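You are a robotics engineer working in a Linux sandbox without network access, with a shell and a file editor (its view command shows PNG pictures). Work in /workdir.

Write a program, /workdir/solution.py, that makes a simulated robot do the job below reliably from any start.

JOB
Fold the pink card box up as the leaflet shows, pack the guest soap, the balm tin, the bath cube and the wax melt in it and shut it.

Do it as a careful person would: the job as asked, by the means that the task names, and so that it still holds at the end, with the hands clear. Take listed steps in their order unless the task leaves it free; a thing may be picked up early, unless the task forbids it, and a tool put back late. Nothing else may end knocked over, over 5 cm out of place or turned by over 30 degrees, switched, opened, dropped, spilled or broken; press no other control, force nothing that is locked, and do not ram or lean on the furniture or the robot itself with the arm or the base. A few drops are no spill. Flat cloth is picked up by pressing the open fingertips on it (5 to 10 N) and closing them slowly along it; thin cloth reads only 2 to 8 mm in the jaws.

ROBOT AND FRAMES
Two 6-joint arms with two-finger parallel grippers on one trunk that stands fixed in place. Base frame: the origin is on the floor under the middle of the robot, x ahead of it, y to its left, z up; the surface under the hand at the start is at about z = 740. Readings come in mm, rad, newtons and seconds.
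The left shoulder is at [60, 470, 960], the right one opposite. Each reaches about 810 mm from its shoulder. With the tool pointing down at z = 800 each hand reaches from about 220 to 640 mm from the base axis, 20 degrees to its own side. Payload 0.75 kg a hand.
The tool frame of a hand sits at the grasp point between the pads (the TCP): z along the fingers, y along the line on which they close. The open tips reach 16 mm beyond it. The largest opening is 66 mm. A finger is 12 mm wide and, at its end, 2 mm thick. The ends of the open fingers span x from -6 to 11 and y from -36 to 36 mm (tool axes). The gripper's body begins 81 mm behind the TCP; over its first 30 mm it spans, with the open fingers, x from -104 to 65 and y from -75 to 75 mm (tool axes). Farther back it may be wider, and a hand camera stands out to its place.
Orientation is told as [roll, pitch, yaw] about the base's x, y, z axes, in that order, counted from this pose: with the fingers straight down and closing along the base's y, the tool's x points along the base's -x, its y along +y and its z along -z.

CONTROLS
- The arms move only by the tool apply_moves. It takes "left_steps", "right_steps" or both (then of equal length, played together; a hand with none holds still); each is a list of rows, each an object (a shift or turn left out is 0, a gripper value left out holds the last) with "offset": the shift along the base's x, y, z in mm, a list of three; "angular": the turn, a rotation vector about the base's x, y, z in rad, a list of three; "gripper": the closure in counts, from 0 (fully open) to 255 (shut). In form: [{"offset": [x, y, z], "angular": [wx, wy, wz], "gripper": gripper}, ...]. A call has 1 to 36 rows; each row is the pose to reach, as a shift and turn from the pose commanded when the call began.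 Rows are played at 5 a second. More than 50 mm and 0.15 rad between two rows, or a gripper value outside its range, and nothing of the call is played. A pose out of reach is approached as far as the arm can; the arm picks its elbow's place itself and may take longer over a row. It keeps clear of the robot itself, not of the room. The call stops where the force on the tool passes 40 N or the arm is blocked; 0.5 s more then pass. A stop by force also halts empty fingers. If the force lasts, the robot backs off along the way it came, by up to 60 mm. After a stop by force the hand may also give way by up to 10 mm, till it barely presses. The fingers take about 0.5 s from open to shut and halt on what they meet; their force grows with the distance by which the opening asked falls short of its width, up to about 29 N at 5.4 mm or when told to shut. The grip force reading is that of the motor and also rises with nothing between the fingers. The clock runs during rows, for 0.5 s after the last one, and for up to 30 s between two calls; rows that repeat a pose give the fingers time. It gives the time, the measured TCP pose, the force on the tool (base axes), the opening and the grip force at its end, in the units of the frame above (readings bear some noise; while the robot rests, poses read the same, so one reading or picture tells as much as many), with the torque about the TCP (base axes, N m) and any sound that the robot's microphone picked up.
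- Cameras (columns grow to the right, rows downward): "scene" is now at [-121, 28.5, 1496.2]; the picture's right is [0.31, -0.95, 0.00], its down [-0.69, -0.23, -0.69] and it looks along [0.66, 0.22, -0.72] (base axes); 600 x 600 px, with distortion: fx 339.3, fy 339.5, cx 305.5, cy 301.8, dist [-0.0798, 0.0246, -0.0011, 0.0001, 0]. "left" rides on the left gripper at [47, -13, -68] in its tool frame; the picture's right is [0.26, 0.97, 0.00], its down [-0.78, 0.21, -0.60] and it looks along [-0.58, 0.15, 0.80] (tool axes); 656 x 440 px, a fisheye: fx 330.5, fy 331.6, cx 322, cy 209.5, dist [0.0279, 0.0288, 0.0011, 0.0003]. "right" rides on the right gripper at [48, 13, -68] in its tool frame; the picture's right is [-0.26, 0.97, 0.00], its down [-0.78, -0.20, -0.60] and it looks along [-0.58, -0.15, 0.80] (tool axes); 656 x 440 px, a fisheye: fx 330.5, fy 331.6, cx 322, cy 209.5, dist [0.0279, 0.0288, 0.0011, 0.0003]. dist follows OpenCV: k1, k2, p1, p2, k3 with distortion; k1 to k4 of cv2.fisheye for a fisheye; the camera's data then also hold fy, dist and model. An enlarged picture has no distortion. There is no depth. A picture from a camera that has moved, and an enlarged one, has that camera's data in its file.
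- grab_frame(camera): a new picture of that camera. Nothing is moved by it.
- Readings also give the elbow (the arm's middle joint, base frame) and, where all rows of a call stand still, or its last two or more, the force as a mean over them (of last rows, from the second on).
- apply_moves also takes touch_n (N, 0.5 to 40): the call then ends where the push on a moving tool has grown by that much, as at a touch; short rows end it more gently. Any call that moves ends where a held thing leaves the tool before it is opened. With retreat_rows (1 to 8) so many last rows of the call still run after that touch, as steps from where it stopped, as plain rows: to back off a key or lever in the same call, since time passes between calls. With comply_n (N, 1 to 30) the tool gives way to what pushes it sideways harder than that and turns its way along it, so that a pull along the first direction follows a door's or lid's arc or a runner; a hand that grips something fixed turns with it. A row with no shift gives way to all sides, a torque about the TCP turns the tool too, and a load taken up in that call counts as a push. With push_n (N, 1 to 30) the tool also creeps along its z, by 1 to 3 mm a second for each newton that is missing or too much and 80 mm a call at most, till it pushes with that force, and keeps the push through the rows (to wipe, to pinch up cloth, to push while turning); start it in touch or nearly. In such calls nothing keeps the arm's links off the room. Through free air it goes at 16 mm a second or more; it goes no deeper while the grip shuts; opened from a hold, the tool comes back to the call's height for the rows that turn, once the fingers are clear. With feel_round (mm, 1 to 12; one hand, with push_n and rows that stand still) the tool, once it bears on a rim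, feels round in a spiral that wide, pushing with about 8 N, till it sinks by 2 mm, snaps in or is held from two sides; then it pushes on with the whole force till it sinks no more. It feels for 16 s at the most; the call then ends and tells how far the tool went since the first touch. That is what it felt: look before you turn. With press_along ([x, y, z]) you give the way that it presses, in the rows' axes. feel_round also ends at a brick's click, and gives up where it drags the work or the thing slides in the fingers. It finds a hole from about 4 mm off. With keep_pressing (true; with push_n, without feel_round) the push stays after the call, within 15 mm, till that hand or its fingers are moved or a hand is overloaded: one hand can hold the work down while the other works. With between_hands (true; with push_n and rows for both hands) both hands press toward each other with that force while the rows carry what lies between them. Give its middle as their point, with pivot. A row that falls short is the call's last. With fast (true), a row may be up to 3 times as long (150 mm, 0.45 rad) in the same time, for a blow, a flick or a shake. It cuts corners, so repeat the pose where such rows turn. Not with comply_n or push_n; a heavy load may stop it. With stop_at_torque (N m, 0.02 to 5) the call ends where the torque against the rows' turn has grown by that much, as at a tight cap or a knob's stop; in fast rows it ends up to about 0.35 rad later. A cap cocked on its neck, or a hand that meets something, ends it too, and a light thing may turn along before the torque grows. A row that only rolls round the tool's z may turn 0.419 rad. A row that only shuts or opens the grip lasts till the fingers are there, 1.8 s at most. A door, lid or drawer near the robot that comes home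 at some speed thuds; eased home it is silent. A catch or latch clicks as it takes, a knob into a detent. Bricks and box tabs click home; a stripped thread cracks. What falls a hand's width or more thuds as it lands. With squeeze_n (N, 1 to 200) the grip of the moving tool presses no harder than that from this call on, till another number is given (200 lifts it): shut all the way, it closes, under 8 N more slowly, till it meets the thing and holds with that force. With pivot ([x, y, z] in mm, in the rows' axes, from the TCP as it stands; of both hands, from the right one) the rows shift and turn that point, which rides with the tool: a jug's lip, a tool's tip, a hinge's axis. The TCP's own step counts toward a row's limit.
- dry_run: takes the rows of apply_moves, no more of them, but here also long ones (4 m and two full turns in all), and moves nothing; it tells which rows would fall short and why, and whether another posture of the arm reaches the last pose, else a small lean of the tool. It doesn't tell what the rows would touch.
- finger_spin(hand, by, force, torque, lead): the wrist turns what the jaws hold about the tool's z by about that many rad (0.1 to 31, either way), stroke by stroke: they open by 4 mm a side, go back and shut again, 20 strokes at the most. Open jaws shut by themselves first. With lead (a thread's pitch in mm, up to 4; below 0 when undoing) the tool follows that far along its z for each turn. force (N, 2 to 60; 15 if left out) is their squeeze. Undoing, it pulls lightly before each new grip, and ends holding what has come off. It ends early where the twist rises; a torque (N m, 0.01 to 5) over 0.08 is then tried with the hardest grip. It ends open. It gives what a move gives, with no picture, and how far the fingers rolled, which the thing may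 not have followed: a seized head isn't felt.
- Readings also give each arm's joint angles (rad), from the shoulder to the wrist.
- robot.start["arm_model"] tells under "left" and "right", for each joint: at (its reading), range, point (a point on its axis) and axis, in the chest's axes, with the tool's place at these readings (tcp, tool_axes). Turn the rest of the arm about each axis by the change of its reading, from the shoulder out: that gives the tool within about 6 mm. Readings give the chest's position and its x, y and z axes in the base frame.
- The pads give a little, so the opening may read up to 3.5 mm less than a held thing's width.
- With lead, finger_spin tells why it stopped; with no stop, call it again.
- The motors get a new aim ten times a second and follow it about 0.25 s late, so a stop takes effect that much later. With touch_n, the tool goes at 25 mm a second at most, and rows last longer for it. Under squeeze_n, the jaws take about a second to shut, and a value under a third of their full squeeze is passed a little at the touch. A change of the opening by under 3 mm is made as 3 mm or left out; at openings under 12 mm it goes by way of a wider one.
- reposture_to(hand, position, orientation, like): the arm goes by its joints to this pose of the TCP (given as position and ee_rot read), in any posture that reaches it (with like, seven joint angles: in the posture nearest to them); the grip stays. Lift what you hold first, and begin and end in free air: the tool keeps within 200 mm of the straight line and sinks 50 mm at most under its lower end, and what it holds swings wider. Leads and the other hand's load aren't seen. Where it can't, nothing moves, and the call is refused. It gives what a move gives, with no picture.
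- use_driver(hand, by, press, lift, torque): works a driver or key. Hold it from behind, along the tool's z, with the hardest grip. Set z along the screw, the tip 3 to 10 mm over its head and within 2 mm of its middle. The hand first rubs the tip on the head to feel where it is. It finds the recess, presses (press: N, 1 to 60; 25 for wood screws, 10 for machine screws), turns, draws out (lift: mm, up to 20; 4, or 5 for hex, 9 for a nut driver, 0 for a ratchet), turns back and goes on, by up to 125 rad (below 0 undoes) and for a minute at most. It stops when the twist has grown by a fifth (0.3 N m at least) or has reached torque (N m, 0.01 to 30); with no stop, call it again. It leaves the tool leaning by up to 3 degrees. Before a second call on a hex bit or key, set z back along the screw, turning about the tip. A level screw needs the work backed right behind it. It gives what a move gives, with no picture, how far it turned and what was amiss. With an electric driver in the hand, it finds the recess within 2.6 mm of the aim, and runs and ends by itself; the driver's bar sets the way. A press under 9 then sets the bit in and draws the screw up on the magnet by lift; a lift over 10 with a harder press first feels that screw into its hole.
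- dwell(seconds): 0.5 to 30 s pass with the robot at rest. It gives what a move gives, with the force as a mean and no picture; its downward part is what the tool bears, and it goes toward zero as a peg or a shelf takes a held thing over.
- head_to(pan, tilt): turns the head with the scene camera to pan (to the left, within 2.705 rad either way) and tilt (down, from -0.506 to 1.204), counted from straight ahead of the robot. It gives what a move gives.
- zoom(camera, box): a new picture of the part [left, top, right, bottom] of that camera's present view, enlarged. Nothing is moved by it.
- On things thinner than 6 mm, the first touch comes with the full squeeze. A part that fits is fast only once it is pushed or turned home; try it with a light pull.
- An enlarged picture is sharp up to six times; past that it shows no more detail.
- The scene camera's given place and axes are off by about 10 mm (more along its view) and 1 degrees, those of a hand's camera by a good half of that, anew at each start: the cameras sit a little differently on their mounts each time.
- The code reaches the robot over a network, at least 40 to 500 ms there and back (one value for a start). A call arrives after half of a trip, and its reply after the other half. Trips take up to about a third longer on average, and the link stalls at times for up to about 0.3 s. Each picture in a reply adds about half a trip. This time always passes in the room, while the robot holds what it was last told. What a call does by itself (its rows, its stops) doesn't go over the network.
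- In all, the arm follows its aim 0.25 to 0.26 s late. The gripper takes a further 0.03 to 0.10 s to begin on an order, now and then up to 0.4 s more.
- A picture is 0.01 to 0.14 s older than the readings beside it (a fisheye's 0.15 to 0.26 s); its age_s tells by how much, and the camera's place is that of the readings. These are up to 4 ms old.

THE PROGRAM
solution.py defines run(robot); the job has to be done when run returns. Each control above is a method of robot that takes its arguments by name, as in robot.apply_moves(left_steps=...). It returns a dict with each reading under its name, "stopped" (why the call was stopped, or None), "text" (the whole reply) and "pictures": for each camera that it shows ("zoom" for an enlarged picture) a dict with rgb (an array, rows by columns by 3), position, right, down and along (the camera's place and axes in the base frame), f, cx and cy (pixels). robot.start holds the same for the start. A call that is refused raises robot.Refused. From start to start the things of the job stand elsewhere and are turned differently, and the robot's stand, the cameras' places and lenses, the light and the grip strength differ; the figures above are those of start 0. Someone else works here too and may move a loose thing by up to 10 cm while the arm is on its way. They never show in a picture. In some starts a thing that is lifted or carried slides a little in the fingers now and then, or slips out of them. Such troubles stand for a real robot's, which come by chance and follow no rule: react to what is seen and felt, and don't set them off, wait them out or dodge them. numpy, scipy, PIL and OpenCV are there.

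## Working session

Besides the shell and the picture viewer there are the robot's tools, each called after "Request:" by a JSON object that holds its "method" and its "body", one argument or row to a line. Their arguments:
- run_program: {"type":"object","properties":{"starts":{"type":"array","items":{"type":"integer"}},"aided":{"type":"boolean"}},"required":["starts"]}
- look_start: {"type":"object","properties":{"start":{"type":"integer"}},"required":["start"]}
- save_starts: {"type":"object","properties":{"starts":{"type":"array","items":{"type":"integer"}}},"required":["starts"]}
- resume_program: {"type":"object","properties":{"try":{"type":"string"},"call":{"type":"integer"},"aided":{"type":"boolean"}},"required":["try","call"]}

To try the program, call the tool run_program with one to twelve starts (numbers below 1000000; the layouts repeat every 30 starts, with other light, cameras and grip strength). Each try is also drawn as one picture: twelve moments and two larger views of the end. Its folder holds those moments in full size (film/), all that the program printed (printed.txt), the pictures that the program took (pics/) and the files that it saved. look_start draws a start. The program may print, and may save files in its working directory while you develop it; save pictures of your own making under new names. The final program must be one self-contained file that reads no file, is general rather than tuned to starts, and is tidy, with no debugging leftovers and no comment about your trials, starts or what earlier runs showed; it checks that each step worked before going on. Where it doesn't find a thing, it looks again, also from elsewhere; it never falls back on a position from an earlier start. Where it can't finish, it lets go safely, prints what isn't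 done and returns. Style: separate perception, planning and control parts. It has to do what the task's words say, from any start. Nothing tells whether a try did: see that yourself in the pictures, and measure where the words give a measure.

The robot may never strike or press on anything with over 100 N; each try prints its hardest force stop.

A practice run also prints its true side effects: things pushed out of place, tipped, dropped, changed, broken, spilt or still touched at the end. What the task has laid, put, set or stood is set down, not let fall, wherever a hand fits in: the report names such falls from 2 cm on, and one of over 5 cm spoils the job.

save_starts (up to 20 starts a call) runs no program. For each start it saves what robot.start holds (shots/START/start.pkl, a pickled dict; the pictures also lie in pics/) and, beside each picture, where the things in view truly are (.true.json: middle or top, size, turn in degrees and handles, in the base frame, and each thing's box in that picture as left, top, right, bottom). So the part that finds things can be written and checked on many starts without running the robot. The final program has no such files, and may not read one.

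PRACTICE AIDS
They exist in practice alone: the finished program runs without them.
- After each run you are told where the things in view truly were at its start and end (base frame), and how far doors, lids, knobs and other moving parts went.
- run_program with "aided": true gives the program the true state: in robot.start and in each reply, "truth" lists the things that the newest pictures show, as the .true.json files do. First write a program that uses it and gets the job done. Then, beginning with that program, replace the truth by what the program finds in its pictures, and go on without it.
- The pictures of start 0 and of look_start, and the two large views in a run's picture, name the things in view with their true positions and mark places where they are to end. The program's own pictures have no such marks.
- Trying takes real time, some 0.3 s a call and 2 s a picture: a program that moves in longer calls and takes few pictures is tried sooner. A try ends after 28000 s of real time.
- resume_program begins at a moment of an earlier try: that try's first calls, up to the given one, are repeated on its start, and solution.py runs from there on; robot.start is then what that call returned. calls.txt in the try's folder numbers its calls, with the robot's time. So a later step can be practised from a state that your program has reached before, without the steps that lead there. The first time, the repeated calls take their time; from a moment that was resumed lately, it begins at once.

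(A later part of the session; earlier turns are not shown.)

```bash
cd /workdir && cat job.py | sed -n 1,420p
```

```text
from vision import *
from plan import *
from core import Motion
'## Control: moves on the carton'
class Hands:
    """Moves that most steps of the job are made of."""
    def __init__(s,robot):
        s.motion=Motion(robot); s.move=s.motion.move; s.arms=s.motion.arms; s.plan=Planner(s.arms); s.eyes=Eyes(robot,s.arms)
        s.carton=Carton((420,-60),0); s.holding={}; s.weight=0
    def look(s,expected=None):
        """Finds the carton anew; the creases that are named have just been moved to about these angles."""
        expected=expected or {}; spans={name:sorted((angle,s.carton.angles[name])) for name,angle in expected.items()}
        s.carton=s.eyes.track(s.carton.bent(expected),{name:(low-15,high+20) for name,(low,high) in spans.items()})
        return s.carton
    def inspect(s,hand,expected):
        """Looks at the crease that is named first, again with the hand out of the way if that hides it."""
        s.look(expected)
        if s.eyes.tracker.doubt[next(iter(expected))]>6: s.park(hand); s.look(expected)
    def travel(s,**goals):
        """Through free air, over the top of the carton, to these poses."""
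        for hand in goals: s.holding.pop(hand,None)
        lifts={hand:s.plan.route(hand,goal,s.carton,goals.get(OTHER[hand]) or s.arms[OTHER[hand]].goal()) for hand,goal in goals.items()}
        rising={hand:[shifted(s.arms[hand].goal(),lifts[hand][0]*UP)] for hand in goals if lifts[hand][0]}
        sinking={hand:[goal] for hand,goal in goals.items() if lifts[hand][1]}
        if rising: s.move(**rising,step=45)
        s.motion.go(**{hand:shifted(goal,lifts[hand][1]*UP) for hand,goal in goals.items()})
        if sinking: s.move(**sinking)
    def park(s,*hands):
        away=[hand for hand in hands if np.linalg.norm(s.arms[hand].goal()[0]-PARKED[hand][0])>40]
        if away: s.travel(**{hand:(*PARKED[hand],s.arms[hand].opening) for hand in away})
    def hold_floor(s,hand,places,force,avoid=(),headroom=70,slip=10):
        """The fingertips keep the base down till the hand is moved again."""
        if s.holding.get(hand)==places: return
        before=s.carton; spots=before.at('base',[(*place,0) for place in places])
        pose=s.plan.press(hand,spots,force,[before.raised_parts(),*avoid],headroom)
        s.travel(**{hand:shifted(pose,25*UP)}); s.move(**{hand:[pose,pose]},force={hand:[0*UP,-force*UP]},step=12)
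        s.holding[hand]=places; s.weight=force
        if not s.look().is_near(before,slip,5): raise Setback('the carton has moved')
    def work(s,hand,path,loads,step):
        """A stroke whose sideways push is taken up by the hand that holds the base."""
        holder=OTHER[hand]; reactions=[-s.weight*UP-load*[0.6,0.6,0] for load in loads]
        s.move(**{hand:path,holder:[s.arms[holder].goal()]},force={hand:loads,holder:reactions},step=step)
    def make_sure_of_grip(s,hand,thickness=5):
        """Jaws halt at their first touch, so they are shut again till only card is between them."""
        arm=s.arms[hand]; pose=arm.goal()
        for _ in range(3):
            if arm.width>thickness: s.move(**{hand:[opened(pose,arm.width+3),pose]},wait=1)
        log('    grip',hand,arm.width,'lag %.1f'%arm.lag())
        if not 1<arm.width<thickness+4: raise Setback('the jaws missed the card')
    def pinch(s,hand,ready,shut=None,thickness=5):
        """The jaws come to the ready pose along their fingers, and shut there or on the way to another pose."""
        closing=[between(ready,shut,t) for t in shares(5)] if shut else [opened(ready,0)]
        s.travel(**{hand:backed(ready,45)}); s.move(**{hand:[ready,ready,*closing]},step=15,wait=2)
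        s.make_sure_of_grip(hand,thickness)
    def let_go(s,hand):
        pose=opened(s.arms[hand].goal(),s.arms[hand].width+20); s.holding.pop(hand,None)
        s.move(**{hand:[pose,pose,backed(pose,45)]},step=20,squeeze_n=200)
    def carry(s,goal,step,force=None,**poses):
        """The carton goes along with the hands."""
        stops=[s.carton.toward(goal,t) for t in shares(4)]
        s.move(**{hand:[carried(pose,s.carton,stop) for stop in stops] for hand,pose in poses.items()},step=step,force=force,wait=1)
        s.carton=stops[-1]
    def seesaw(s):
        """The right hand presses the raised lid down, which lifts the rest; gives its poses on the way back."""
        carton=s.carton; spot=on_panel('lid',122); low=s.plan.press('right',[carton.bent({'lid':0,'back wall':0}).at('lid',spot)],5)
        high=touching(carton.at('lid',spot)+HALF_CARD*UP,low[1])
        s.travel(right=shifted(high,15*UP)); s.move(right=[high,low],step=8,wait=1)
        if s.look({'base':9,'lid':11,'back wall':-2}).angles['base']<4: raise Setback('the blank did not rise')
        return [between(low,shifted(high,10*UP),t) for t in shares(8)]
    def take_edge(s,hand,fork,lowering):
        """The jaws close on the lifted edge while the other hand lowers the blank."""
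        path=fork.approach(s.carton); s.carton=s.carton.tilted(0); shut=fork.pose(fork.bent(s.carton,fork.start))
        s.travel(**{hand:path[0]}); s.move(**{hand:path[1:]},step=12)
        s.move(**{hand:[between(path[-1],shut,t) for t in shares(len(lowering))],OTHER[hand]:lowering},wait=1)
        s.make_sure_of_grip(hand)
    def get_clear(s):
        """Both hands let go of the card, back off and leave the view free."""
        for hand in HANDS:
            for action in (s.park,) if hand in s.holding else (s.let_go,s.park):
                with suppress(Setback): action(hand)
'## The job, step by step'
class Unfinished(Exception):
    """A step could not be done."""
class Job(Hands):
    station,leeway=None,55
    def achieve(s,what,step,measure,wanted,least,tries=3):
        """Repeats a step till the measure is as wanted; the job cannot go on with less than the least."""
        for _ in range(tries):
            if measure()>=wanted: return
            try: step(); s.leeway=55
            except Setback as setback:
                log('  !! SETBACK',setback)
                if isinstance(setback,OutOfReach): s.plan.shun_latest()
                s.start_afresh(); s.leeway=20
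        if measure()<least: raise Unfinished(what)
    def start_afresh(s):
        s.get_clear()
        try:
            if s.eyes.room: s.carton=s.eyes.track(s.carton.tilted(0),{name:(-60,100) for name in PANELS if name not in s.eyes.fixed})
        except Setback: raise Unfinished('finding the carton again') from None
    def bend(s,names,step,wanted,least,tries=3):
        s.achieve('folding the '+' and '.join(names),partial(s.at_station,step),lambda:sum(s.carton.angles_of(names)),wanted,least,tries)
    def off_station(s):
        goal=s.station[0]
        return np.linalg.norm(s.carton.place-goal.place)+3*abs(wrap(s.carton.yaw-goal.yaw))
    def bring_to(s,goal,mover):
        s.station=goal,mover
        s.achieve('moving the carton into reach',partial(mover,goal),lambda:-s.off_station(),-15,-35,tries=6)
    def at_station(s,step):
        """A carton that has been pushed away is brought back first, with less leeway after a setback."""
        if s.off_station()>s.leeway: s.bring_to(*s.station)
        step()
    def survey(s):
        """Finds the blank and the room, and learns the errors of the arms and cameras from the blank's outline."""
        s.park(*HANDS); s.carton,rough_room=s.eyes.first_look(); s.plan.obstacles=rough_room.obstacles; sightings=[]
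        for hand in HANDS:
            seen=[]
            for pose in s.plan.tour(hand,s.carton):
                if len(seen)<6: s.travel(**{hand:pose}); seen+=s.eyes.sight(hand,s.carton)
            s.park(hand); sightings+=seen
        s.carton=s.eyes.settle(sightings,s.carton); s.plan.obstacles=s.eyes.room.obstacles
    def slide_blank(s,goal):
        """Two fingertips drag the blank, as far apart as it still lies flat."""
        blank=s.carton; goal,poses=s.plan.slide(blank,goal,s.eyes.room.edge)
        s.travel(**{hand:shifted(pose,25*UP) for hand,pose in poses.items()})
        s.move(**{hand:[pose,pose] for hand,pose in poses.items()},force=dict.fromkeys(HANDS,[0*UP,-13*UP]),step=12)
        s.carry(goal,10,{hand:6.5*unit(carried(pose,blank,goal)[0]-pose[0])-13*UP for hand,pose in poses.items()},**poses)
        s.move(**{hand:[shifted(s.arms[hand].goal(),40*UP)] for hand in HANDS}); s.look()
    def raise_lid(s):
        """A lid that stands off the table is the handle by which the rest of the blank is lifted."""
        if 'right' in s.holding: s.park('right')
        s.hold_floor('left',[(-10,-112),(-10,-100),(-10,-92)],20)
        rest=s.carton.angles['lid']; (beside,touch,*lift),loads=s.plan.scoop(s.carton); inward=s.carton.axes[:,1]
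        s.travel(right=shifted(beside,20*UP)); s.move(right=[beside],force={'right':loads[0]},step=8)
        s.move(right=[touch],force={'right':loads[1]},step=4); s.move(right=lift,force={'right':loads[2:]},step=45,wait=2)
        s.move(right=lift[-2:3:-1],force={'right':loads[2]},step=25); s.move(right=[shifted(lift[4],-30*inward)])
        s.look({'lid':min(rest+13,24),'back wall':s.carton.angles['back wall']})
    def lift_front(s):
        if s.carton.angles['lid']<11: s.raise_lid()
        s.park('left')
        return s.seesaw()
    def turn_side(s,hand,fork):
        s.move(**{hand:fork.arc(s.carton,fork.start,108)},step=15,wait=1); s.move(**{hand:fork.arc(s.carton,108,56)},step=20)
        s.look({fork.name:56,'lid':20,'base':0}); s.carton=s.carton.tilted(0)
    def raise_sides(s):
        """The left hand folds the far side and lifts the blank by it, so that the right hand gets under the near one."""
        raised=s.carton.bent({'far side':56}).tilted(22)
        if s.carton.angles['far side']<35:
            lowering=s.lift_front(); far=s.plan.fork('left',s.carton,'far side',[60],(45,52,58),108,[raised])
            s.take_edge('left',far,lowering); s.park('right'); s.turn_side('left',far)
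        else:
            far=s.plan.fork('left',s.carton,'far side',[60],[56],56,[raised]); s.pinch('left',far.pose(s.carton,40))
        level=s.carton.bent({'far side':56})
        s.move(left=[far.pose(level.tilted(22*t)) for t in shares(3)],step=20,wait=1)
        s.carton=level.tilted(s.look({'base':22,'lid':20}).angles['base']); near=s.plan.fork('right',s.carton,'near side',(25,45),(45,52,58),108)
        s.take_edge('right',near,[far.pose(level.tilted(22-22*t)) for t in shares(8)])
        s.let_go('left'); s.park('left'); s.turn_side('right',near); s.let_go('right'); s.look({'near side':53})
    def hold_for_sides(s):
        s.hold_floor('right',[(0,-55),(0,-45)],21,[s.carton.at('base',box_points((-150,150),(0,100),(100,200)))])
    def press_side(s,name):
        s.hold_for_sides(); path,loads=s.plan.side(s.carton,name)
        s.travel(left=path[0]); s.work('left',path[1:],loads,12); s.motion.insist('left',path[-1],loads[-1],28)
        back=path[-2:len(path)//3:-1]; s.work('left',back+[shifted(back[-1],45*UP)],[0*UP],20)
        s.inspect('left',{name:90,**{ear:-38 for ear in PANELS if PANELS[ear][0]==name}})
    def swing_ear(s,hand,name,last):
        path,loads=s.plan.ear(hand,s.carton,name,last); s.pinch(hand,opened(path[0],30))
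        s.move(**{hand:path[1:-5]},force={hand:loads[1:-5]},step=15,stop_at_torque=0.9); s.move(**{hand:path[-5:]},step=15)
        s.let_go(hand); s.inspect(hand,{name:0.52*last})
    def fold_front_ear(s,name):
        s.hold_for_sides(); s.swing_ear('left',name,150)
    def hold_for_front(s):
        s.hold_floor('right',[(0,-45),(0,-56)],25,[s.carton.at('base',box_points((-100,100),(-25,100),(95,300)))],slip=20)
    def crease_front(s):
        """Breaks the creases of the front, the wall top's most of all, so that the tabs will sink into their slots."""
        lowering=s.lift_front(); states=through(FRONT_CREASING,12)
        fork=s.plan.fork('left',s.carton,'inner wall',[0],[52],100,[s.carton.tilted(0).bent_to(FRONT,key) for key in FRONT_CREASING[1:-1]])
        s.take_edge('left',fork,lowering); s.carton=s.carton.bent_to(FRONT,states[0]).bent({'lid':18,'back wall':0})
        s.hold_for_front(); fork.measure_depth(s.carton,s.arms['left'].goal())
        loads=[s.carton.axes@[0,-back,-down] for *_,back,down in states]
        s.move(left=[fork.pose(s.carton.bent_to(FRONT,state)) for state in states],force={'left':loads},step=15,wait=1)
        s.let_go('left'); s.look(dict(zip(FRONT,(20,48,6))))
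    def stand_front(s):
        s.hold_for_front(); path,loads=s.plan.stand(s.carton)
        s.travel(left=backed(path[0],35)); s.work('left',path+path[-1:],loads+loads[-1:],12); spy(s)
        back=path[len(path)//3]; s.work('left',[back,backed(back,35)],[0*UP],20); s.look(dict(zip(FRONT,(46,48,6))))
    def clicks(s): return s.motion.heard.count('click')
    def roll_front(s):
        """Rolls the inner wall over the ears and closes the jaws on the double wall; gives the pose of that grip."""
        s.hold_for_front(); (ready,*path),loads=s.plan.roll(s.carton); arm=s.arms['left']; holder=[s.arms['right'].goal()]
        s.travel(left=ready)
        for stage,weight in enumerate([18]*7+[14,10]):
            part=slice(2*stage,2*stage+2)
            s.motion.persist(left=path[part],right=holder,force={'left':loads[part],'right':-weight*UP},step=12)
            if stage==4:
                s.look(dict(zip(FRONT,(90,62,max(s.carton.angles['inner wall'],33)))))
                if sum(s.carton.angles_of(FRONT))<162: raise Setback('the finger slipped off the inner wall')
        for _ in range(4):
            s.motion.persist(left=[opened(path[-1],arm.width+3),opened(path[-1],0)],force={'left':loads[-1]},wait=2)
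            if arm.width<10.5: break
        log('    width',arm.width); spy(s)
        if not 6.5<arm.width<15: raise Setback('the inner wall did not roll in')
        return shifted(path[-1],1.5*s.carton.axes[:,1],0)
    def take_front(s,goal):
        """The left hand takes the double wall, in a way that lets it carry the box to the goal."""
        pose=s.plan.wall_grip(s.carton,goal); s.pinch('left',opened(pose,40),thickness=11)
        return pose
    def press_wall_home(s,pose):
        """Till the tabs click: a light grip lets the inner wall slide down, and a firm one that rocks draws it down."""
        move=s.motion.persist; leaning_out,leaning_in=rocking(s.carton,pose)
        for _ in range(4):
            if s.clicks(): break
            move(left=[pose],force={'left':-8*UP},wait=1,squeeze_n=9); move(left=[shifted(pose,-3*UP)],force={'left':-20*UP},wait=3)
            log('    width',s.arms['left'].width,s.motion.heard); spy(s)
            if s.clicks(): break
            move(left=[opened(pose,14),opened(leaning_out,14),opened(leaning_out,14),leaning_out],wait=3,squeeze_n=200)
            move(left=[between(leaning_out,leaning_in,0.5),leaning_in],force={'left':-10*UP},wait=2); spy(s)
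        s.move(left=[opened(pose,40),opened(pose,40),shifted(pose,60*UP,40)],squeeze_n=200)
    def lock_front(s):
        rolled=sum(s.carton.angles_of(FRONT))>235
        if rolled: s.park('right')
        s.press_wall_home(s.take_front(s.carton) if rolled else s.roll_front())
        s.carton=s.carton.bent_to(CORNERS,[90]*4)
        if sum(s.look(LOCKED).angles_of(FRONT))>235: s.carton=s.carton.bent(LOCKED)
    def close_front(s):
        s.motion.heard=''; s.achieve('locking the front wall',partial(s.at_station,s.lock_front),s.clicks,1,1,tries=6)
        s.carton=s.carton.bent(LOCKED).bent_to(CORNERS,[90]*4); s.eyes.fixed|={*FRONT,*CORNERS}
    def move_box(s,goal):
        """The left hand takes the box by its front wall and sets it at the goal."""
        s.park('right'); s.take_front(goal)
        s.carry(goal,20,left=s.arms['left'].goal()); s.let_go('left'); s.look()
    def fold_back_ear(s,name):
        """The other hand keeps the back wall down."""
        hand,aside=('left',1) if 'near' in name else ('right',-1); s.park(*HANDS)
        swept=[hand_points(pose) for pose in s.plan.ear(hand,s.carton,name,162)[0]]
        s.hold_floor(OTHER[hand],[(aside*across,-122) for across in (20,35,50)],22,swept,headroom=0); s.swing_ear(hand,name,162)
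    def hold_for_back(s):
        s.hold_floor('left',[(0,-45),(0,-35)],20,[s.carton.bent_to(BACK,(75,17)).surface(['lid'])])
    def raise_back(s,with_flap):
        s.hold_for_back(); (ready,shut,*path),loads=s.plan.pull(s.carton,with_flap)
        s.travel(right=shifted(ready,-45*s.carton.frame('flap')[0][:,1])); s.move(right=[ready],step=15)
        s.move(right=[between(ready,shut,t) for t in shares(6)],wait=1); s.make_sure_of_grip('right')
        s.move(right=path,force={'right':loads},step=25); s.let_go('right')
        s.look(dict(zip(BACK,(27,25,50 if with_flap else s.carton.angles['flap']))))
    def fold_wing(s,name,whole):
        if s.carton.angles[name]<35 and sum(s.carton.angles_of(BACK[:2]))<35: s.raise_back(False)
        s.hold_for_back(); (ready,shut,*path),loads=s.plan.wing(s.carton,name,whole); s.pinch('right',ready,shut)
        peak=np.linalg.norm(loads,axis=1).argmax()+1
        for part in (slice(peak),slice(peak,None)): s.move(right=path[part],force={'right':loads[part]},step=15,wait=2)
        s.let_go('right')
        s.inspect('right',{name:88,'back wall':3,'lid':6} if whole else {name:56,'lid':s.carton.angles['lid']})
    def packed(s):
        """The treats that lie on the floor of the box."""
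        return [name for name,(foot,_) in s.eyes.treats.items() if (np.abs(s.carton.local('base',foot)[:2])<(80,62)).all()]
    def transfer(s,name):
        arm=s.arms['left']; treats=s.eyes.treats; pick,put=s.plan.transfer(s.carton,name,treats)
        s.travel(left=shifted(pick,45*UP)); foot=treats[name][0]
        if not s.eyes.spot_treats([name],foot,40) or np.linalg.norm(treats[name][0]-foot)>8: raise Setback(f'the {name} has moved')
        pick=shifted(pick,treats[name][0]-foot)
        s.move(left=[shifted(pick,30*UP),pick],step=14); s.move(left=[opened(pick,0)],wait=4,squeeze_n=16); log('    held',name,arm.width)
        if arm.width<14: raise Setback(f'the jaws missed the {name}')
        put=opened(put,arm.width+11)
        s.move(left=[shifted(pick,75*UP,0)],step=35); s.motion.go(left=shifted(put,75*UP,0))
        s.move(left=[shifted(put,12*UP,0)],step=25); s.move(left=[shifted(put,-UP,0)],step=5); log('    put',arm.width,arm.lag())
        s.move(left=[put,put,put,shifted(put,70*UP)],squeeze_n=200)
        treats[name]=s.carton.at('base',[*SLOTS[name],HALF_CARD]),s.carton.yaw
    def find_treats(s):
        """With the scene camera, and with the left hand's for those that are hidden from it."""
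        s.park(*HANDS); s.eyes.find_treats(s.look())
        for share in (0,1,0.5):
            missing=[name for name in TREATS if name not in s.eyes.treats]; place=s.carton.centre+share*(s.eyes.room.tray-s.carton.centre)
            if missing: s.travel(left=s.plan.overlook(place,s.carton)); s.eyes.spot_treats(missing,place,150)
    def pack(s):
        """Treats that have come to lie in another one's slot are set right first."""
        s.find_treats(); inside=s.packed(); outside=[name for name in s.eyes.treats if name not in inside]
        for name in inside:
            place=s.carton.local('base',s.eyes.treats[name][0])[:2]
            if any(np.linalg.norm(place-SLOTS[other])<50 for other in outside): s.transfer(name)
        for name in outside: s.transfer(name)
        s.find_treats()
    def shut(s):
        """The right hand swings the lid over and then backs the box, while the left hand tucks the flap in."""
        carton=s.carton; ahead=carton.axes[:,1]; holding,way=s.plan.tuck(carton); (first,*path),loads=s.plan.swing(carton)
        s.travel(left=shifted(holding,25*UP),right=backed(first,115)); s.move(left=[holding],right=[backed(first,50)],step=15)
        s.move(left=[holding],right=[first],force={'left':-18*UP},step=20)
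        s.move(left=[holding],right=path,force={'left':[-18*UP-(load@ahead)*ahead for load in loads],'right':loads},step=15)
        carton=s.look({'back wall':89,'lid':63}); (touch,*tuck),(weight,*loads)=tuck_stroke(carton,*way); out=shifted(holding,50*ahead+8*UP)
        s.move(left=[out,shifted(out,15*ahead+75*UP),shifted(touch,25*UP)],right=path[-1:],force={'right':ahead-5*UP},step=25)
        s.move(left=[touch],force={'left':weight},step=9)
        behind=pushing(carton.bent({'back wall':88}),'back wall',on_panel('back wall',38),path[-1][1])
        s.move(right=[shifted(path[-1],10*UP-10*ahead),shifted(behind,45*UP-25*ahead),shifted(behind,-15*ahead),behind],step=20)
        for pose,load in zip(tuck,loads):
            s.move(left=[pose],right=[behind],force={'left':load,'right':max(4,-load@ahead)*ahead},step=6,wait=1); spy(s)
        s.move(right=[shifted(behind,20*UP-30*ahead)],step=15); s.move(left=[shifted(tuck[-1],60*UP)],step=15)
        s.carton=carton.bent_to(BACK,(88,92,88)); s.park(*HANDS); s.look({'back wall':88,'lid':92})
    def steps(s):
        yield lambda:s.achieve('finding the blank',s.survey,lambda:bool(s.eyes.room),True,True)
        yield lambda:s.bring_to(front_station(s.eyes.room),s.slide_blank)
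        yield lambda:s.bend(['lid'],s.raise_lid,20,16,tries=7)
        yield lambda:s.bend(['near side'],s.raise_sides,40,30,tries=4)
        for end in ('near','far'): yield lambda:s.bend([end+' side'],partial(s.press_side,end+' side'),82,78)
        for end in ('near','far'): yield lambda:s.bend([end+' front ear'],partial(s.fold_front_ear,end+' front ear'),66,55)
        yield lambda:s.bend(FRONT,s.crease_front,45,35,tries=4)
        yield lambda:s.bend(FRONT[:1],s.stand_front,36,25)
        yield s.close_front
        yield lambda:s.bring_to(back_station(s.eyes.room),s.move_box)
        for end in ('near','far'): yield lambda:s.bend([end+' back ear'],partial(s.fold_back_ear,end+' back ear'),77,70)
        yield lambda:s.park('right')
        yield lambda:s.bend(BACK[:2],partial(s.raise_back,False),40,35)
        yield lambda:s.bend(['far wing'],partial(s.fold_wing,'far wing',False),42,35)
        for end in ('near','far'): yield lambda:s.bend([end+' wing'],partial(s.fold_wing,end+' wing',True),83,78)
        yield lambda:s.bend(BACK,partial(s.raise_back,True),72,62)
        yield lambda:s.achieve('packing the treats',partial(s.at_station,s.pack),lambda:len(s.packed()),4,4,tries=7)
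        yield lambda:s.bend(BACK[:2],s.shut,173,170)
def run(robot):
    job=Job(robot)
    try:
        for step in job.steps(): step()
    except (Unfinished,Setback,robot.Refused) as trouble:
        job.get_clear(); print(f'Not done: {trouble}, and all that comes after it.')
def spy(s): pass
```

```bash
cd /workdir && cat vision.py tracker.py
```

```text
from carton import *
'## Perception: pictures'
def blurred(image,sigma): return cv2.GaussianBlur(image.astype(np.float32),(0,0),sigma)
def sample(image,pixels):
    """Image values at (column, row) places; 0 outside the image."""
    return map_coordinates(image,pixels.reshape(-1,2).T[::-1],order=1).reshape(pixels.shape[:-1])
def given_camera(picture): return np.array([picture[key] for key in ('right','down','along')]).T,np.array(picture['position'])
class View:
    """A picture, the axes and position of its camera, and where it shows pink card (1), something else (-1) or the dark robot (0)."""
    def __init__(s,picture,camera=None):
        s.picture=picture; s.axes,s.position=s.camera=camera or given_camera(picture)
        s.rgb=blurred(picture['rgb'],0.8); red,green,blue=cv2.split(s.rgb); bright=np.percentile(red,90)
        s.pink=(red+blue-2*green)/(red+green+blue+30); s.colour=(red+blue-2*green)*200/bright
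        dark=(red<0.28*bright)|((red<0.5*bright)&(red-blue<0.1*bright))
        dark=cv2.morphologyEx(dark.astype(np.uint8),cv2.MORPH_OPEN,np.ones((5,5)))
        s.clear=1-cv2.dilate(dark,np.ones((7,7))).astype(np.float32)
        s.card=np.where(blue>red,-1,np.clip((s.pink-0.035)/0.03,-1,1))*s.clear
    def project(s,points,camera=None):
        axes,position=camera or s.camera; picture=s.picture; lens=picture.get('dist')
        x,y,z=np.moveaxis((np.asarray(points,float)-position)@axes,-1,0)
        if picture.get('model')=='fisheye':
            radius=np.hypot(x,y)+1e-9; angle=np.arctan2(radius,z); scale=angle*np.polyval([*lens[::-1],1],angle**2)/radius
        else:
            scale=1/np.maximum(z,1)
            if lens is not None: scale=scale*np.polyval([lens[1],lens[0],1],np.minimum((x*x+y*y)*scale**2,3))
        return np.stack([picture['f']*x*scale+picture['cx'],picture.get('fy',picture['f'])*y*scale+picture['cy']],-1)
    def against(s,wood):
        """Brightness and hue (two logarithms), both relative to the colour of the table."""
        red,green,blue=cv2.split((s.rgb+4)/np.float32(wood+4))
        return green,np.dstack([np.log(red/green),np.log(blue/green)])
def lowered(view,points,by):
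    """The points that look the same but lie this much lower."""
    rays=points-view.position
    return points-by*rays/rays[...,2:]
class TopView:
    """A square grid on a level plane, on which shapes are sought."""
    def __init__(s,view,middle,reach,cell,z):
        span=np.arange(-reach,reach+cell/2,cell); s.cell=cell
        s.points=np.stack(np.meshgrid(middle[0]+span,middle[1]+span,[z],indexing='ij'),-1)[:,:,0]; s.pixels=view.project(s.points)
    def of(s,image): return sample(image,s.pixels).astype(np.float32)
    def stamp(s,outlines,yaw,radius):
        half=int(radius/s.cell); shape=np.zeros((2*half+1,)*2,np.uint8)
        for outline in outlines:
            corners=(np.array(outline)@spin(yaw)[:2,:2].T)[:,::-1]/s.cell+half
            cv2.fillPoly(shape,[np.int32(corners*16)],1,shift=4)
        return shape.astype(np.float32)
    def best_match(s,layers,yaws):
        """The score, place and yaw at which the layers' images agree most with their templates."""
        best=(-np.inf,None,None)
        for yaw in yaws:
            scores=sum(cv2.matchTemplate(image,template,cv2.TM_CCORR) for image,template in layers(yaw))
            _,score,_,(column,row)=cv2.minMaxLoc(scores); half=(len(s.points)-len(scores))//2
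            if score>best[0]: best=(score,s.points[row+half,column+half],float(yaw))
        return best
def ringed(shape,width):
    """A template that counts for a shape and against the ring round it."""
    template=2*shape-cv2.dilate(shape,np.ones((2*width+1,)*2))
    return template/np.abs(template).sum()
def along_lines(corners,gap):
    """Points on a polyline in a panel, each with the line's direction."""
    corners=np.pad(np.array(corners,float),((0,0),(0,1))); points,ways=[],[]
    for a,b in zip(corners,corners[1:]):
        count=int(np.linalg.norm(b-a)/gap); points+=[a+(b-a)*(i+0.5)/count for i in range(count)]; ways+=[unit(b-a)]*count
    return np.reshape(points,(-1,3)),np.reshape(ways,(-1,3))
'## Perception: the flat blank as a target for calibration'
HALF_RIM=[[(0,188.3),(35,188.3),(37,191.2),(69,191.2),(71,188.3),(92,188.3),(94,132.5),(97.5,132.5),(97.5,82)],
 [(99.5,80),(99.5,138),(136.5,138),(146,118.5),(146,78.2),(147.7,78.2),(147.7,-78.2),(146,-78.2),(146,-116),(136,-136),(99.5,-136),(99.5,-80)],
 [(96.5,-82),(96.5,-132.6),(92,-132.6)],
 [(93,-139),(102,-141.5),(112,-149),(123,-163),(135.5,-186),(135.5,-262),(92,-278),(92,-285.7),(87,-285.7),(76.5,-327.6),(0,-327.6)],
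 [(35,73),(72,73),(72,77.3),(35,77.3),(35,73)]]
'# How large the errors of an arm tend to be.'
ERROR_SPREAD=np.array([1,1,1,2.5,2.5,5,.7,.7,.7,4,4,4,.4,.4,.4,3,3,3])
def blank_rim(blank):
    """Points on the rim of the flat blank's upper face, and the ways outward and along at each."""
    points,ways=(np.vstack(part) for part in zip(*[along_lines(line,4.3) for line in HALF_RIM]))
    points,outward,ways=(np.vstack([half,half*[-1,1,1]]) for half in (points,np.cross(UP,ways),ways))
    return blank.at('base',points+HALF_CARD*UP),outward@blank.axes.T,ways@blank.axes.T
def find_carton(view,carton,reach,turns):
    """The carton, shifted and turned to where it best matches the pink of the view, and how well it does (up to 1)."""
    level=TABLE+2*HALF_CARD; top=TopView(view,carton.place,reach+350,4,level)
    table=np.percentile(top.of(np.clip(view.pink,-0.1,0.1)+1-view.clear)[87:-87,87:-87],10)
    image=top.of(blurred(np.clip((view.pink-np.clip(table,-0.08,-0.03)-0.065)/0.04,-1,1)*view.clear,0.7))
    def layers(yaw):
        outlines=[lowered(view,face,face[:,2:]-level)[:,:2]-carton.place for face in carton.moved(carton.place,yaw).faces(view.position)]
        return [(image,ringed(top.stamp(outlines,0,350),3))]
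    score,place,yaw=top.best_match(layers,carton.yaw+turns)
    return carton.moved(place,wrap(yaw)),score
def rim_in_view(view,camera,points,outward,along):
    """The pixels of points on a rim, and the rim's normals there."""
    pixels,ahead,outside=view.project([points,points+0.5*along,points+0.5*outward],camera)
    normals=(ahead-pixels)[:,::-1]*[-1,1]; normals*=np.where(((outside-pixels)*normals).sum(1)<0,-1,1)[:,None]
    return pixels,normals/np.linalg.norm(normals,axis=1)[:,None]
def find_rim(view,pixels,normals,reach,against_card=False):
    """Where the pink ends near each pixel, or dips if card lies behind; how sharply it does; and whether the place is in the open."""
    offsets=np.arange(-reach-2,reach+2.01,0.5); lines=pixels[:,None]+normals[:,None]*offsets[:,None]
    profiles=np.mean([sample(view.colour,lines+aside*normals[:,None,::-1]*[-1,1]) for aside in (-1.5,0,1.5)],0)
    drop=np.where(np.reshape(against_card,(-1,1)),8*gaussian_filter1d(profiles,2.5,axis=1,order=2),-2*gaussian_filter1d(profiles,1.5,axis=1,order=1))
    peak=(drop*np.exp(-0.5*(offsets/reach)**2))[:,5:-5].argmax(1)+5
    before,top,after=(drop[np.arange(len(pixels)),peak+k] for k in (-1,0,1))
    found=pixels+normals*(offsets[peak]+0.5*np.clip(0.5*(before-after)/(before-2*top+after-1e-6),-1,1))[:,None]
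    return found,top,np.min([sample(view.clear,found+k*normals) for k in (-3,0,3)],0)>0.9
def moved_along(camera,old,new):
    """The camera that sees the new blank as this one sees the old."""
    R=new.axes@old.axes.T
    return R@camera[0],new.centre+R@(camera[1]-old.centre)
def sight_blank(view,blank):
    """The camera that lays the blank's rim on the picture and the weights of its six values, or None if the rim does not fit."""
    seen,_=find_carton(view,blank,60,np.arange(-9,10,1.5)); camera=moved_along(view.camera,seen,blank); rim=blank_rim(blank)
    def changed(by): return turn(by[:3]/100)@camera[0],camera[1]+by[3:]
    def misses(by): return np.r_[((view.project(rim[0],changed(by))-found)*normals).sum(1)[usable],by*0.01*reach]
    for reach in (20,12,7,4,3,3):
        pixels,normals=rim_in_view(view,camera,*rim); found,drop,clear=find_rim(view,pixels,normals,reach); usable=clear&(drop>4)
        fit=least_squares(misses,np.zeros(6),loss='cauchy',f_scale=max(0.4,reach/6),max_nfev=15); camera=changed(fit.x)
    if (np.abs(fit.fun[:-6])<1).sum()<max(70,0.75*usable.sum()): return None
    spread=np.linalg.inv(fit.jac.T@fit.jac)+np.diag([0.01]*3+[0.1]*3)
    return camera,np.linalg.cholesky(np.linalg.inv(spread)).T
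def calibrate(arms,sightings,blank):
    """Sets each arm's errors so that its camera stands where the sightings put it, and tells where the blank lies then."""
    def unpack(x): return dict(zip(HANDS,x[3:].reshape(2,-1)*ERROR_SPREAD)),Carton(blank.place+x[:2],blank.yaw+x[2])
    def misses(x):
        errors,placed=unpack(x); parts=[]
        for hand,q,picture,(axes,position),weights in sightings:
            model=moved_along(arms[hand].camera(picture,q,errors[hand]),placed,blank)
            parts.append(weights@np.r_[100*turn_vector(model[0]@axes.T),model[1]-position])
        return np.concatenate([*parts,x[3:]])
    while min(sum(sighting[0]==hand for sighting in sightings) for hand in HANDS)>=4:
        fit=least_squares(misses,np.zeros(3+2*len(ERROR_SPREAD)),loss='soft_l1',ftol=1e-4)
        worst=np.abs(fit.fun[:6*len(sightings)]).reshape(-1,6).max(1); log('  calibration',worst)
        if worst.max()<5:
            errors,placed=unpack(fit.x)
            for hand in HANDS: arms[hand].errors=errors[hand]
            return placed
        del sightings[worst.argmax()]
    raise Setback('the hand cameras did not see the blank well')
'## Perception: the room and the treats'
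'# The middle and the spread of each hue.'
HUES={'white':((-0.14,0.31),0.17),'tray':((0.16,0.12),0.25),'guest soap':((0.3,0.95),0.4),'balm tin':((-0.14,0.31),0.17),'bath cube':((-1.1,0.25),0.6),'wax melt':((0.03,-0.7),0.4)}
def likeness(hue,name):
    middle,spread=HUES[name]
    return np.clip(2.5-2*np.linalg.norm(hue-middle,axis=2)/spread,0,1)
def table_colour(view,blank):
    """The colour round the flat blank."""
    points,outward,_=blank_rim(blank); pixels=view.project(points+20*outward); pixels=pixels[sample(view.card,pixels)<-0.9]
    return np.array([np.percentile(sample(channel,pixels),60) for channel in cv2.split(view.rgb)])
def patches(mask):
    """For each cell of the mask, the size of the patch that it is a part of."""
    _,labels,stats,_=cv2.connectedComponentsWithStats(mask.astype(np.uint8))
    return stats[labels,cv2.CC_STAT_AREA]*(labels>0)
class Room:
    """The table's near edge, the tray, the foot of the leaning leaflet, and points on what the hands must keep off."""
    def __init__(s,view,blank):
        top=TopView(view,(500,0),700,5,TABLE); x,y,_=np.moveaxis(top.points,-1,0)
        light,hue=view.against(table_colour(view,blank)); brightness=top.of(light)
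        table=(brightness>0.58)&(top.of(np.linalg.norm(hue,axis=2))<0.14)
        share=(table|(top.of(view.card)>0.5))[:,abs(y[0])<400].mean(1)
        s.edge=x[(np.convolve(share,[1]*8+[-1]*8,'same')*(x[:,0]<400)).argmax(),0]
        brown=np.where(brightness<0.72,top.of(likeness(hue,'tray'))*(brightness>0.22),-1)*(x>s.edge)*(x<800)
        _,middle,s.tray_yaw=top.best_match(lambda yaw:[(np.float32(brown),ringed(top.stamp([rectangle(*TRAY)],yaw,200),4))],range(0,180,2))
        s.tray=lowered(view,middle,-8); s.tray_right=(s.tray[1]+rectangle(*TRAY)@spin(s.tray_yaw)[1,:2]).min()
        white=patches(cv2.morphologyEx(np.uint8((top.of(likeness(hue,'white'))>0.5)&(brightness>0.8)&(x>s.edge)),cv2.MORPH_CLOSE,np.ones((3,3))))
        sheet=white==white.max(); s.leaflet=x[sheet].min(); span=y[sheet&(x<s.leaflet+80)]
        leaflet=[(s.leaflet+0.65*rise,along,TABLE+rise) for rise in range(0,280,14) for along in sweep(span.min(),span.max(),14)]
        known=(s.off_tray(top.points)<35)|(blank.distance(top.points)<25)|((x>s.leaflet-10)&(y>span.min()-90)&(y<span.max()+90))
        other=patches(cv2.morphologyEx(np.uint8(~table&~known&(x>s.edge+20)&(x<900)),cv2.MORPH_OPEN,np.ones((3,3))))>150
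        s.obstacles=np.vstack([leaflet,*[top.points[::3,::3][other[::3,::3]]+rise*UP for rise in (25,55,85)]])
    def off_tray(s,points):
        """How far outside the tray's rim the points lie."""
        return (np.abs((points-s.tray)@spin(s.tray_yaw))[...,:2]-np.divide(TRAY,2)).max(-1)
def find_treat(view,wood,room,name,middle,reach):
    """The point that a treat stands on and its yaw, from its colour and its white label, or None."""
    length,width,height=TREATS[name]; top=TopView(view,middle,reach+45,1.5,TRAY_FLOOR+height); light,hue=view.against(wood)
    maps={kind:top.of(likeness(hue,kind)*np.clip(5*light-(2.5 if kind in ('white','balm tin') else 0.5),0,1)) for kind in ('white',*TREATS)}
    foreign=sum(image for kind,image in maps.items() if kind not in (name,'balm tin'))
    def layers(yaw):
        label=top.stamp([rectangle(0.76*length,0.7*width)],yaw,45); face=top.stamp([top_of(name)],yaw,45)
        frame,ring=face-label,cv2.dilate(face,np.ones((7,7)))-face
        return [(np.maximum(maps['white'],0.6*maps[name]),label/label.sum()),(maps[name],frame/frame.sum()),(foreign,-ring/ring.sum())]
    score,place,yaw=top.best_match(layers,[0] if name=='balm tin' else range(0,180,4)); log('    treat',name,place,yaw,'%.2f'%score)
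    if score<1.05: return None
    return lowered(view,place,0 if room.off_tray(place)<0 else TRAY_FLOOR-TABLE)-height*UP,yaw
exec(open('/workdir/tracker.py').read())
'## Perception: the cameras'
class Eyes:
    """Takes the pictures and keeps what was learnt from them."""
    def __init__(s,robot,arms):
        s.robot,s.arms=robot,arms; s.room=None; s.treats={}; s.wood={}; s.fixed={'base'}
    def picture(s,camera): return s.robot.grab_frame(camera=camera)['pictures'][camera]
    def close_view(s,points,border):
        """The scene camera's picture, enlarged round the points."""
        pixels=s.wide.project(points); limits=np.array(s.wide.rgb.shape[1::-1])
        scale=s.wide.picture['f']/950; size=int(np.clip(np.ptp(pixels,axis=0).max()+2*border*scale,520*scale,limits.min()))
        left,top=map(int,np.clip((pixels.min(0)+pixels.max(0)-size)/2,0,limits-size))
        picture=s.robot.zoom(camera='scene',box=[left,top,left+size,top+size])['pictures']['zoom']
        return View(picture,s.wide.camera)
    def register(s,blank):
        """Sets the scene camera so that it sees the flat blank in this place."""
        sighting=sight_blank(s.close_view(blank_rim(blank)[0],60),blank)
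        if not sighting: raise Setback('the outline of the blank was not found')
        s.wide=View(s.wide.picture,sighting[0])
    def first_look(s):
        """The blank and the room, to within a few centimetres."""
        for pan in (0.05,-0.3,0.4):
            s.robot.head_to(pan=pan,tilt=0.87); s.wide=View(s.picture('scene'))
            blank,score=find_carton(s.wide,Carton((420,-60),0),240,np.arange(-180,180,3))
            if score>0.4:
                s.register(blank)
                return blank,Room(s.wide,blank)
        raise Setback('the blank is not in sight')
    def sight(s,hand,blank):
        view=View(s.picture(hand)); sighting=sight_blank(view,blank)
        return [(hand,s.arms[hand].q,view.picture,*sighting)] if sighting else []
    def settle(s,sightings,blank):
        """Calibrates all three cameras, if the blank has lain still, and gives its true place."""
        rim=blank_rim(blank)[0]; before=s.wide.project(rim); s.register(blank)
        if np.abs(s.wide.project(rim)-before).max()>0.6: raise Setback('the blank has moved')
        colours=[table_colour(View(picture,camera),blank) for hand,_,picture,camera,_ in sightings if hand=='left']
        placed=calibrate(s.arms,sightings,blank); s.wide=View(s.wide.picture,moved_along(s.wide.camera,blank,placed))
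        s.wood={'scene':table_colour(s.wide,placed),'left':np.median(colours,0)}; s.room=Room(s.wide,placed)
        return placed
    def track(s,expected,loose):
        """Looks for the carton where it is expected, then round that place, and then all over the table."""
        for reach,turns in ((0,0),(130,40),(330,180)):
            start=find_carton(s.close_view(expected.surface(),1.3*reach),expected,reach,sweep(-turns,turns,4))[0] if reach else expected
            s.tracker=Tracker(s.close_view(start.surface(),45),start,loose,s.fixed); carton=s.tracker.fit(start)
            if s.tracker.share>(0.6 if reach else 0.86): return carton
        raise Setback('the carton cannot be made out')
    def find_treats(s,carton):
        """On the tray, in the box or near them."""
        s.treats={}; places=np.vstack([s.room.tray+np.outer((-150,150),spin(s.room.tray_yaw)[:,0]),carton.surface(['base'])])
        middle=(places.min(0)+places.max(0))/2
        for border in (70,220):
            view=s.close_view(places,border)
            for name in TREATS:
                found=s.treats.get(name) or find_treat(view,s.wood['scene'],s.room,name,middle,np.abs(places-middle).max()+border)
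                if found: s.treats[name]=found
            if len(s.treats)==len(TREATS): break
    def spot_treats(s,names,middle,reach):
        """With the left hand's camera; tells whether they were all found."""
        arm=s.arms['left']; picture=s.picture('left'); view=View(picture,arm.camera(picture,arm.q))
        found={name:find_treat(view,s.wood['left'],s.room,name,middle,reach) for name in names}
        s.treats.update({name:place for name,place in found.items() if place})
        return all(found.values())
'## Perception: the carton as it is being folded'
def panel_rims():
    """Points on the rims of all panels in the flat blank, the ways outward and along at each, and its panel's number."""
    parts=[]
    for number,(*_,outline) in enumerate(PANELS.values()):
        points,along=along_lines(outline+outline[:1],5); sense=np.sign(cv2.contourArea(np.float32(outline),True))
        parts.append((points,sense*np.cross(along,UP),along,np.full(len(points),number)))
    return [np.concatenate(part) for part in zip(*parts)]
RIM,RIM_OUTWARD,RIM_ALONG,RIM_PANEL=panel_rims()
def panel_map():
    """The number of the panel at each half millimetre of the flat blank, or -1."""
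    numbers=np.full((1400,1400),-1,np.int16)
    for number,(*_,outline) in enumerate(PANELS.values()): cv2.fillPoly(numbers,[np.int32(np.round(2*np.array(outline)[:,::-1]+700))],number)
    return numbers
PANEL_MAP=panel_map()
def panel_at(places): return PANEL_MAP[tuple(np.moveaxis(np.clip(2*places[...,:2]+700.5,0,1399).astype(int),-1,0))]
RIM_IS_CUT=panel_at(RIM+1.2*RIM_OUTWARD)<0
def stacked_frames(carton): return [np.array(part) for part in zip(*map(carton.frame,PANELS))]
def placed(carton,points,numbers):
    turns,shifts=stacked_frames(carton)
    return np.einsum('nij,nj->ni',turns[numbers],points)+shifts[numbers]
class Rims:
    """The parts of the panels' rims that a view must show: against the room, or as cut edges against other card."""
    def __init__(s,view,carton):
        turns,shifts=stacked_frames(carton); eyes=np.einsum('pi,pij->pj',view.position-shifts,turns)
        rays=placed(carton,RIM+3*RIM_OUTWARD,RIM_PANEL)-view.position; lengths=np.linalg.norm(rays,axis=1); rays=rays/lengths[:,None]@turns
        reaches=-eyes[:,2:]/rays[...,2]; hits=eyes[:,None]+reaches[...,None]*rays; rays=rays[RIM_PANEL,np.arange(len(RIM))]
        behind=np.where(panel_at(hits)==np.arange(len(PANELS))[:,None],reaches,np.inf).min(0)-lengths; outer=np.isinf(behind)
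        over_slot=(abs(abs(hits[0,:,0])-53.5)<25)&(abs(hits[0,:,1]-75)<8)
        shown=outer|(RIM_IS_CUT&(behind>8)&((rays*RIM_OUTWARD).sum(1)<-0.5)&~over_slot)
        '# A cut edge is pink up to the face that is in sight, and a crease is round.'
        to_face=np.outer(outer*np.sign(eyes[RIM_PANEL,2]),UP); aside=np.cross(rays,RIM_ALONG); aside*=np.sign((aside*RIM_OUTWARD).sum(1))[:,None]
        s.points=(RIM+HALF_CARD*np.where(RIM_IS_CUT[:,None],to_face,aside))[shown]; s.panels,s.outer=RIM_PANEL[shown],outer[shown]
        ways=[np.einsum('nij,nj->ni',turns[s.panels],way[shown]) for way in (RIM_OUTWARD,RIM_ALONG)]
        s.pixels,s.normals=rim_in_view(view,None,placed(carton,s.points,s.panels),*ways)
class Tracker:
    """Fits the carton's place and creases to a view, starting from what is expected of them.

    Loose creases have been moved and come with the range that they may be in; fixed ones cannot move."""
    def __init__(s,view,expected,loose,fixed):
        s.view,s.loose,s.fixed=view,loose,fixed; s.prior=s.values(expected)
        s.spread=np.array([20,20,6]+[15 if name in loose else 0.05 if name in fixed else 2.5 for name in PANELS])
        s.on_table=np.array([False]*3+[parent=='base' for parent,*_ in PANELS.values()])
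    def values(s,carton): return np.array([*carton.place,carton.yaw,*carton.angles_of(PANELS)])
    def carton(s,values): return Carton(values[:2],values[2],dict(zip(PANELS,values[3:])))
    def score(s,values):
        """Counts the pink that the carton covers and the rims that are seen, against how unexpected its angles are."""
        carton=s.carton(values); rims=Rims(s.view,carton); mask=np.zeros(s.view.card.shape,np.uint8)
        for face in carton.faces(s.view.position): cv2.fillPoly(mask,[np.int32(16*s.view.project(face))],1,shift=4)
        profiles=sample(s.view.colour,rims.pixels+np.multiply.outer([-4,-1.5,0,1.5,4],rims.normals))
        drop=np.where(rims.outer,profiles[0]-profiles[4],profiles[[0,4]].min(0)-profiles[1:4].min(0))
        seen=(np.clip(drop/16,0,1)-0.4)@sample(s.view.clear,rims.pixels)
        return cv2.sumElems(s.view.card*mask)[0]/80+seen-np.log1p(((values-s.prior)/s.spread)[3:]**2).sum()*1.5
    def refine(s,values,reaches):
        """Draws the rims to where the pink ends; notes how many points of each panel are in the open, and how many fit."""
        for reach in reaches:
            rims=Rims(s.view,s.carton(values)); found,drop,clear=find_rim(s.view,rims.pixels,rims.normals,reach,~rims.outer)
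            def misses(values): return ((s.view.project(placed(s.carton(values),rims.points,rims.panels))-found)*rims.normals).sum(1)
            miss=misses(values); slopes=np.array([(misses(values+step)-miss)/0.01 for step in 0.01*np.eye(len(values))]).T
            scale=max(1,reach/4); step=np.zeros(len(values))
            for _ in range(8):
                weights=clear*np.clip(drop/4-0.5,0,1)/(1+((miss+slopes@step)/scale)**2)/(2*scale)**2
                pull=1/(s.spread**2+0.3*(values+step-s.prior)**2); table=50*(s.on_table&(values+step<0))
                information=slopes.T*weights@slopes+np.diag(pull+table)
                step=np.linalg.solve(information,pull*(s.prior-values)-table*values-slopes.T*weights@miss)
            values=values+step
        fitting=clear&(drop>2.5)&(np.abs(miss+slopes@step)<2); s.doubt=dict(zip(PANELS,np.sqrt(np.diag(np.linalg.inv(information)))[3:]))
        s.astray=np.bincount(rims.panels,clear-2.*fitting,len(PANELS)); s.share=(fitting&rims.outer).sum()/max(60,(clear&rims.outer).sum())
        return values
    def rescan(s,values):
        """Tries other angles for the creases that have been moved and for the panels that are not where they should be."""
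        moved=np.array([0,0,0]+[name in s.loose for name in PANELS])
        if moved.sum()>1: values=max([values]+[np.where(moved,share*s.prior,values) for share in np.linspace(0,1,21)],key=s.score)
        for number,name in enumerate(PANELS):
            if name in s.loose or (name not in s.fixed and s.astray[number]>4):
                step=np.eye(len(values))[3+number]; long_lever=name in ('base',*BACK[:2])
                first,last=np.maximum(s.loose.get(name,values@step+(-40,40)),-2 if long_lever else -60)
                values=max([values]+[values+(angle-values@step)*step for angle in sweep(first,last,2 if long_lever else 4)],key=s.score)
        return values
    def fit(s,start):
        values=s.refine(s.values(start),(10,6,4))
        for _ in range(2):
            scanned=s.rescan(values); settled=np.abs(scanned-values).max()<2; values=s.refine(scanned,(4,3) if settled else (8,5,4,3))
            if settled: break
        return s.carton(values)
```

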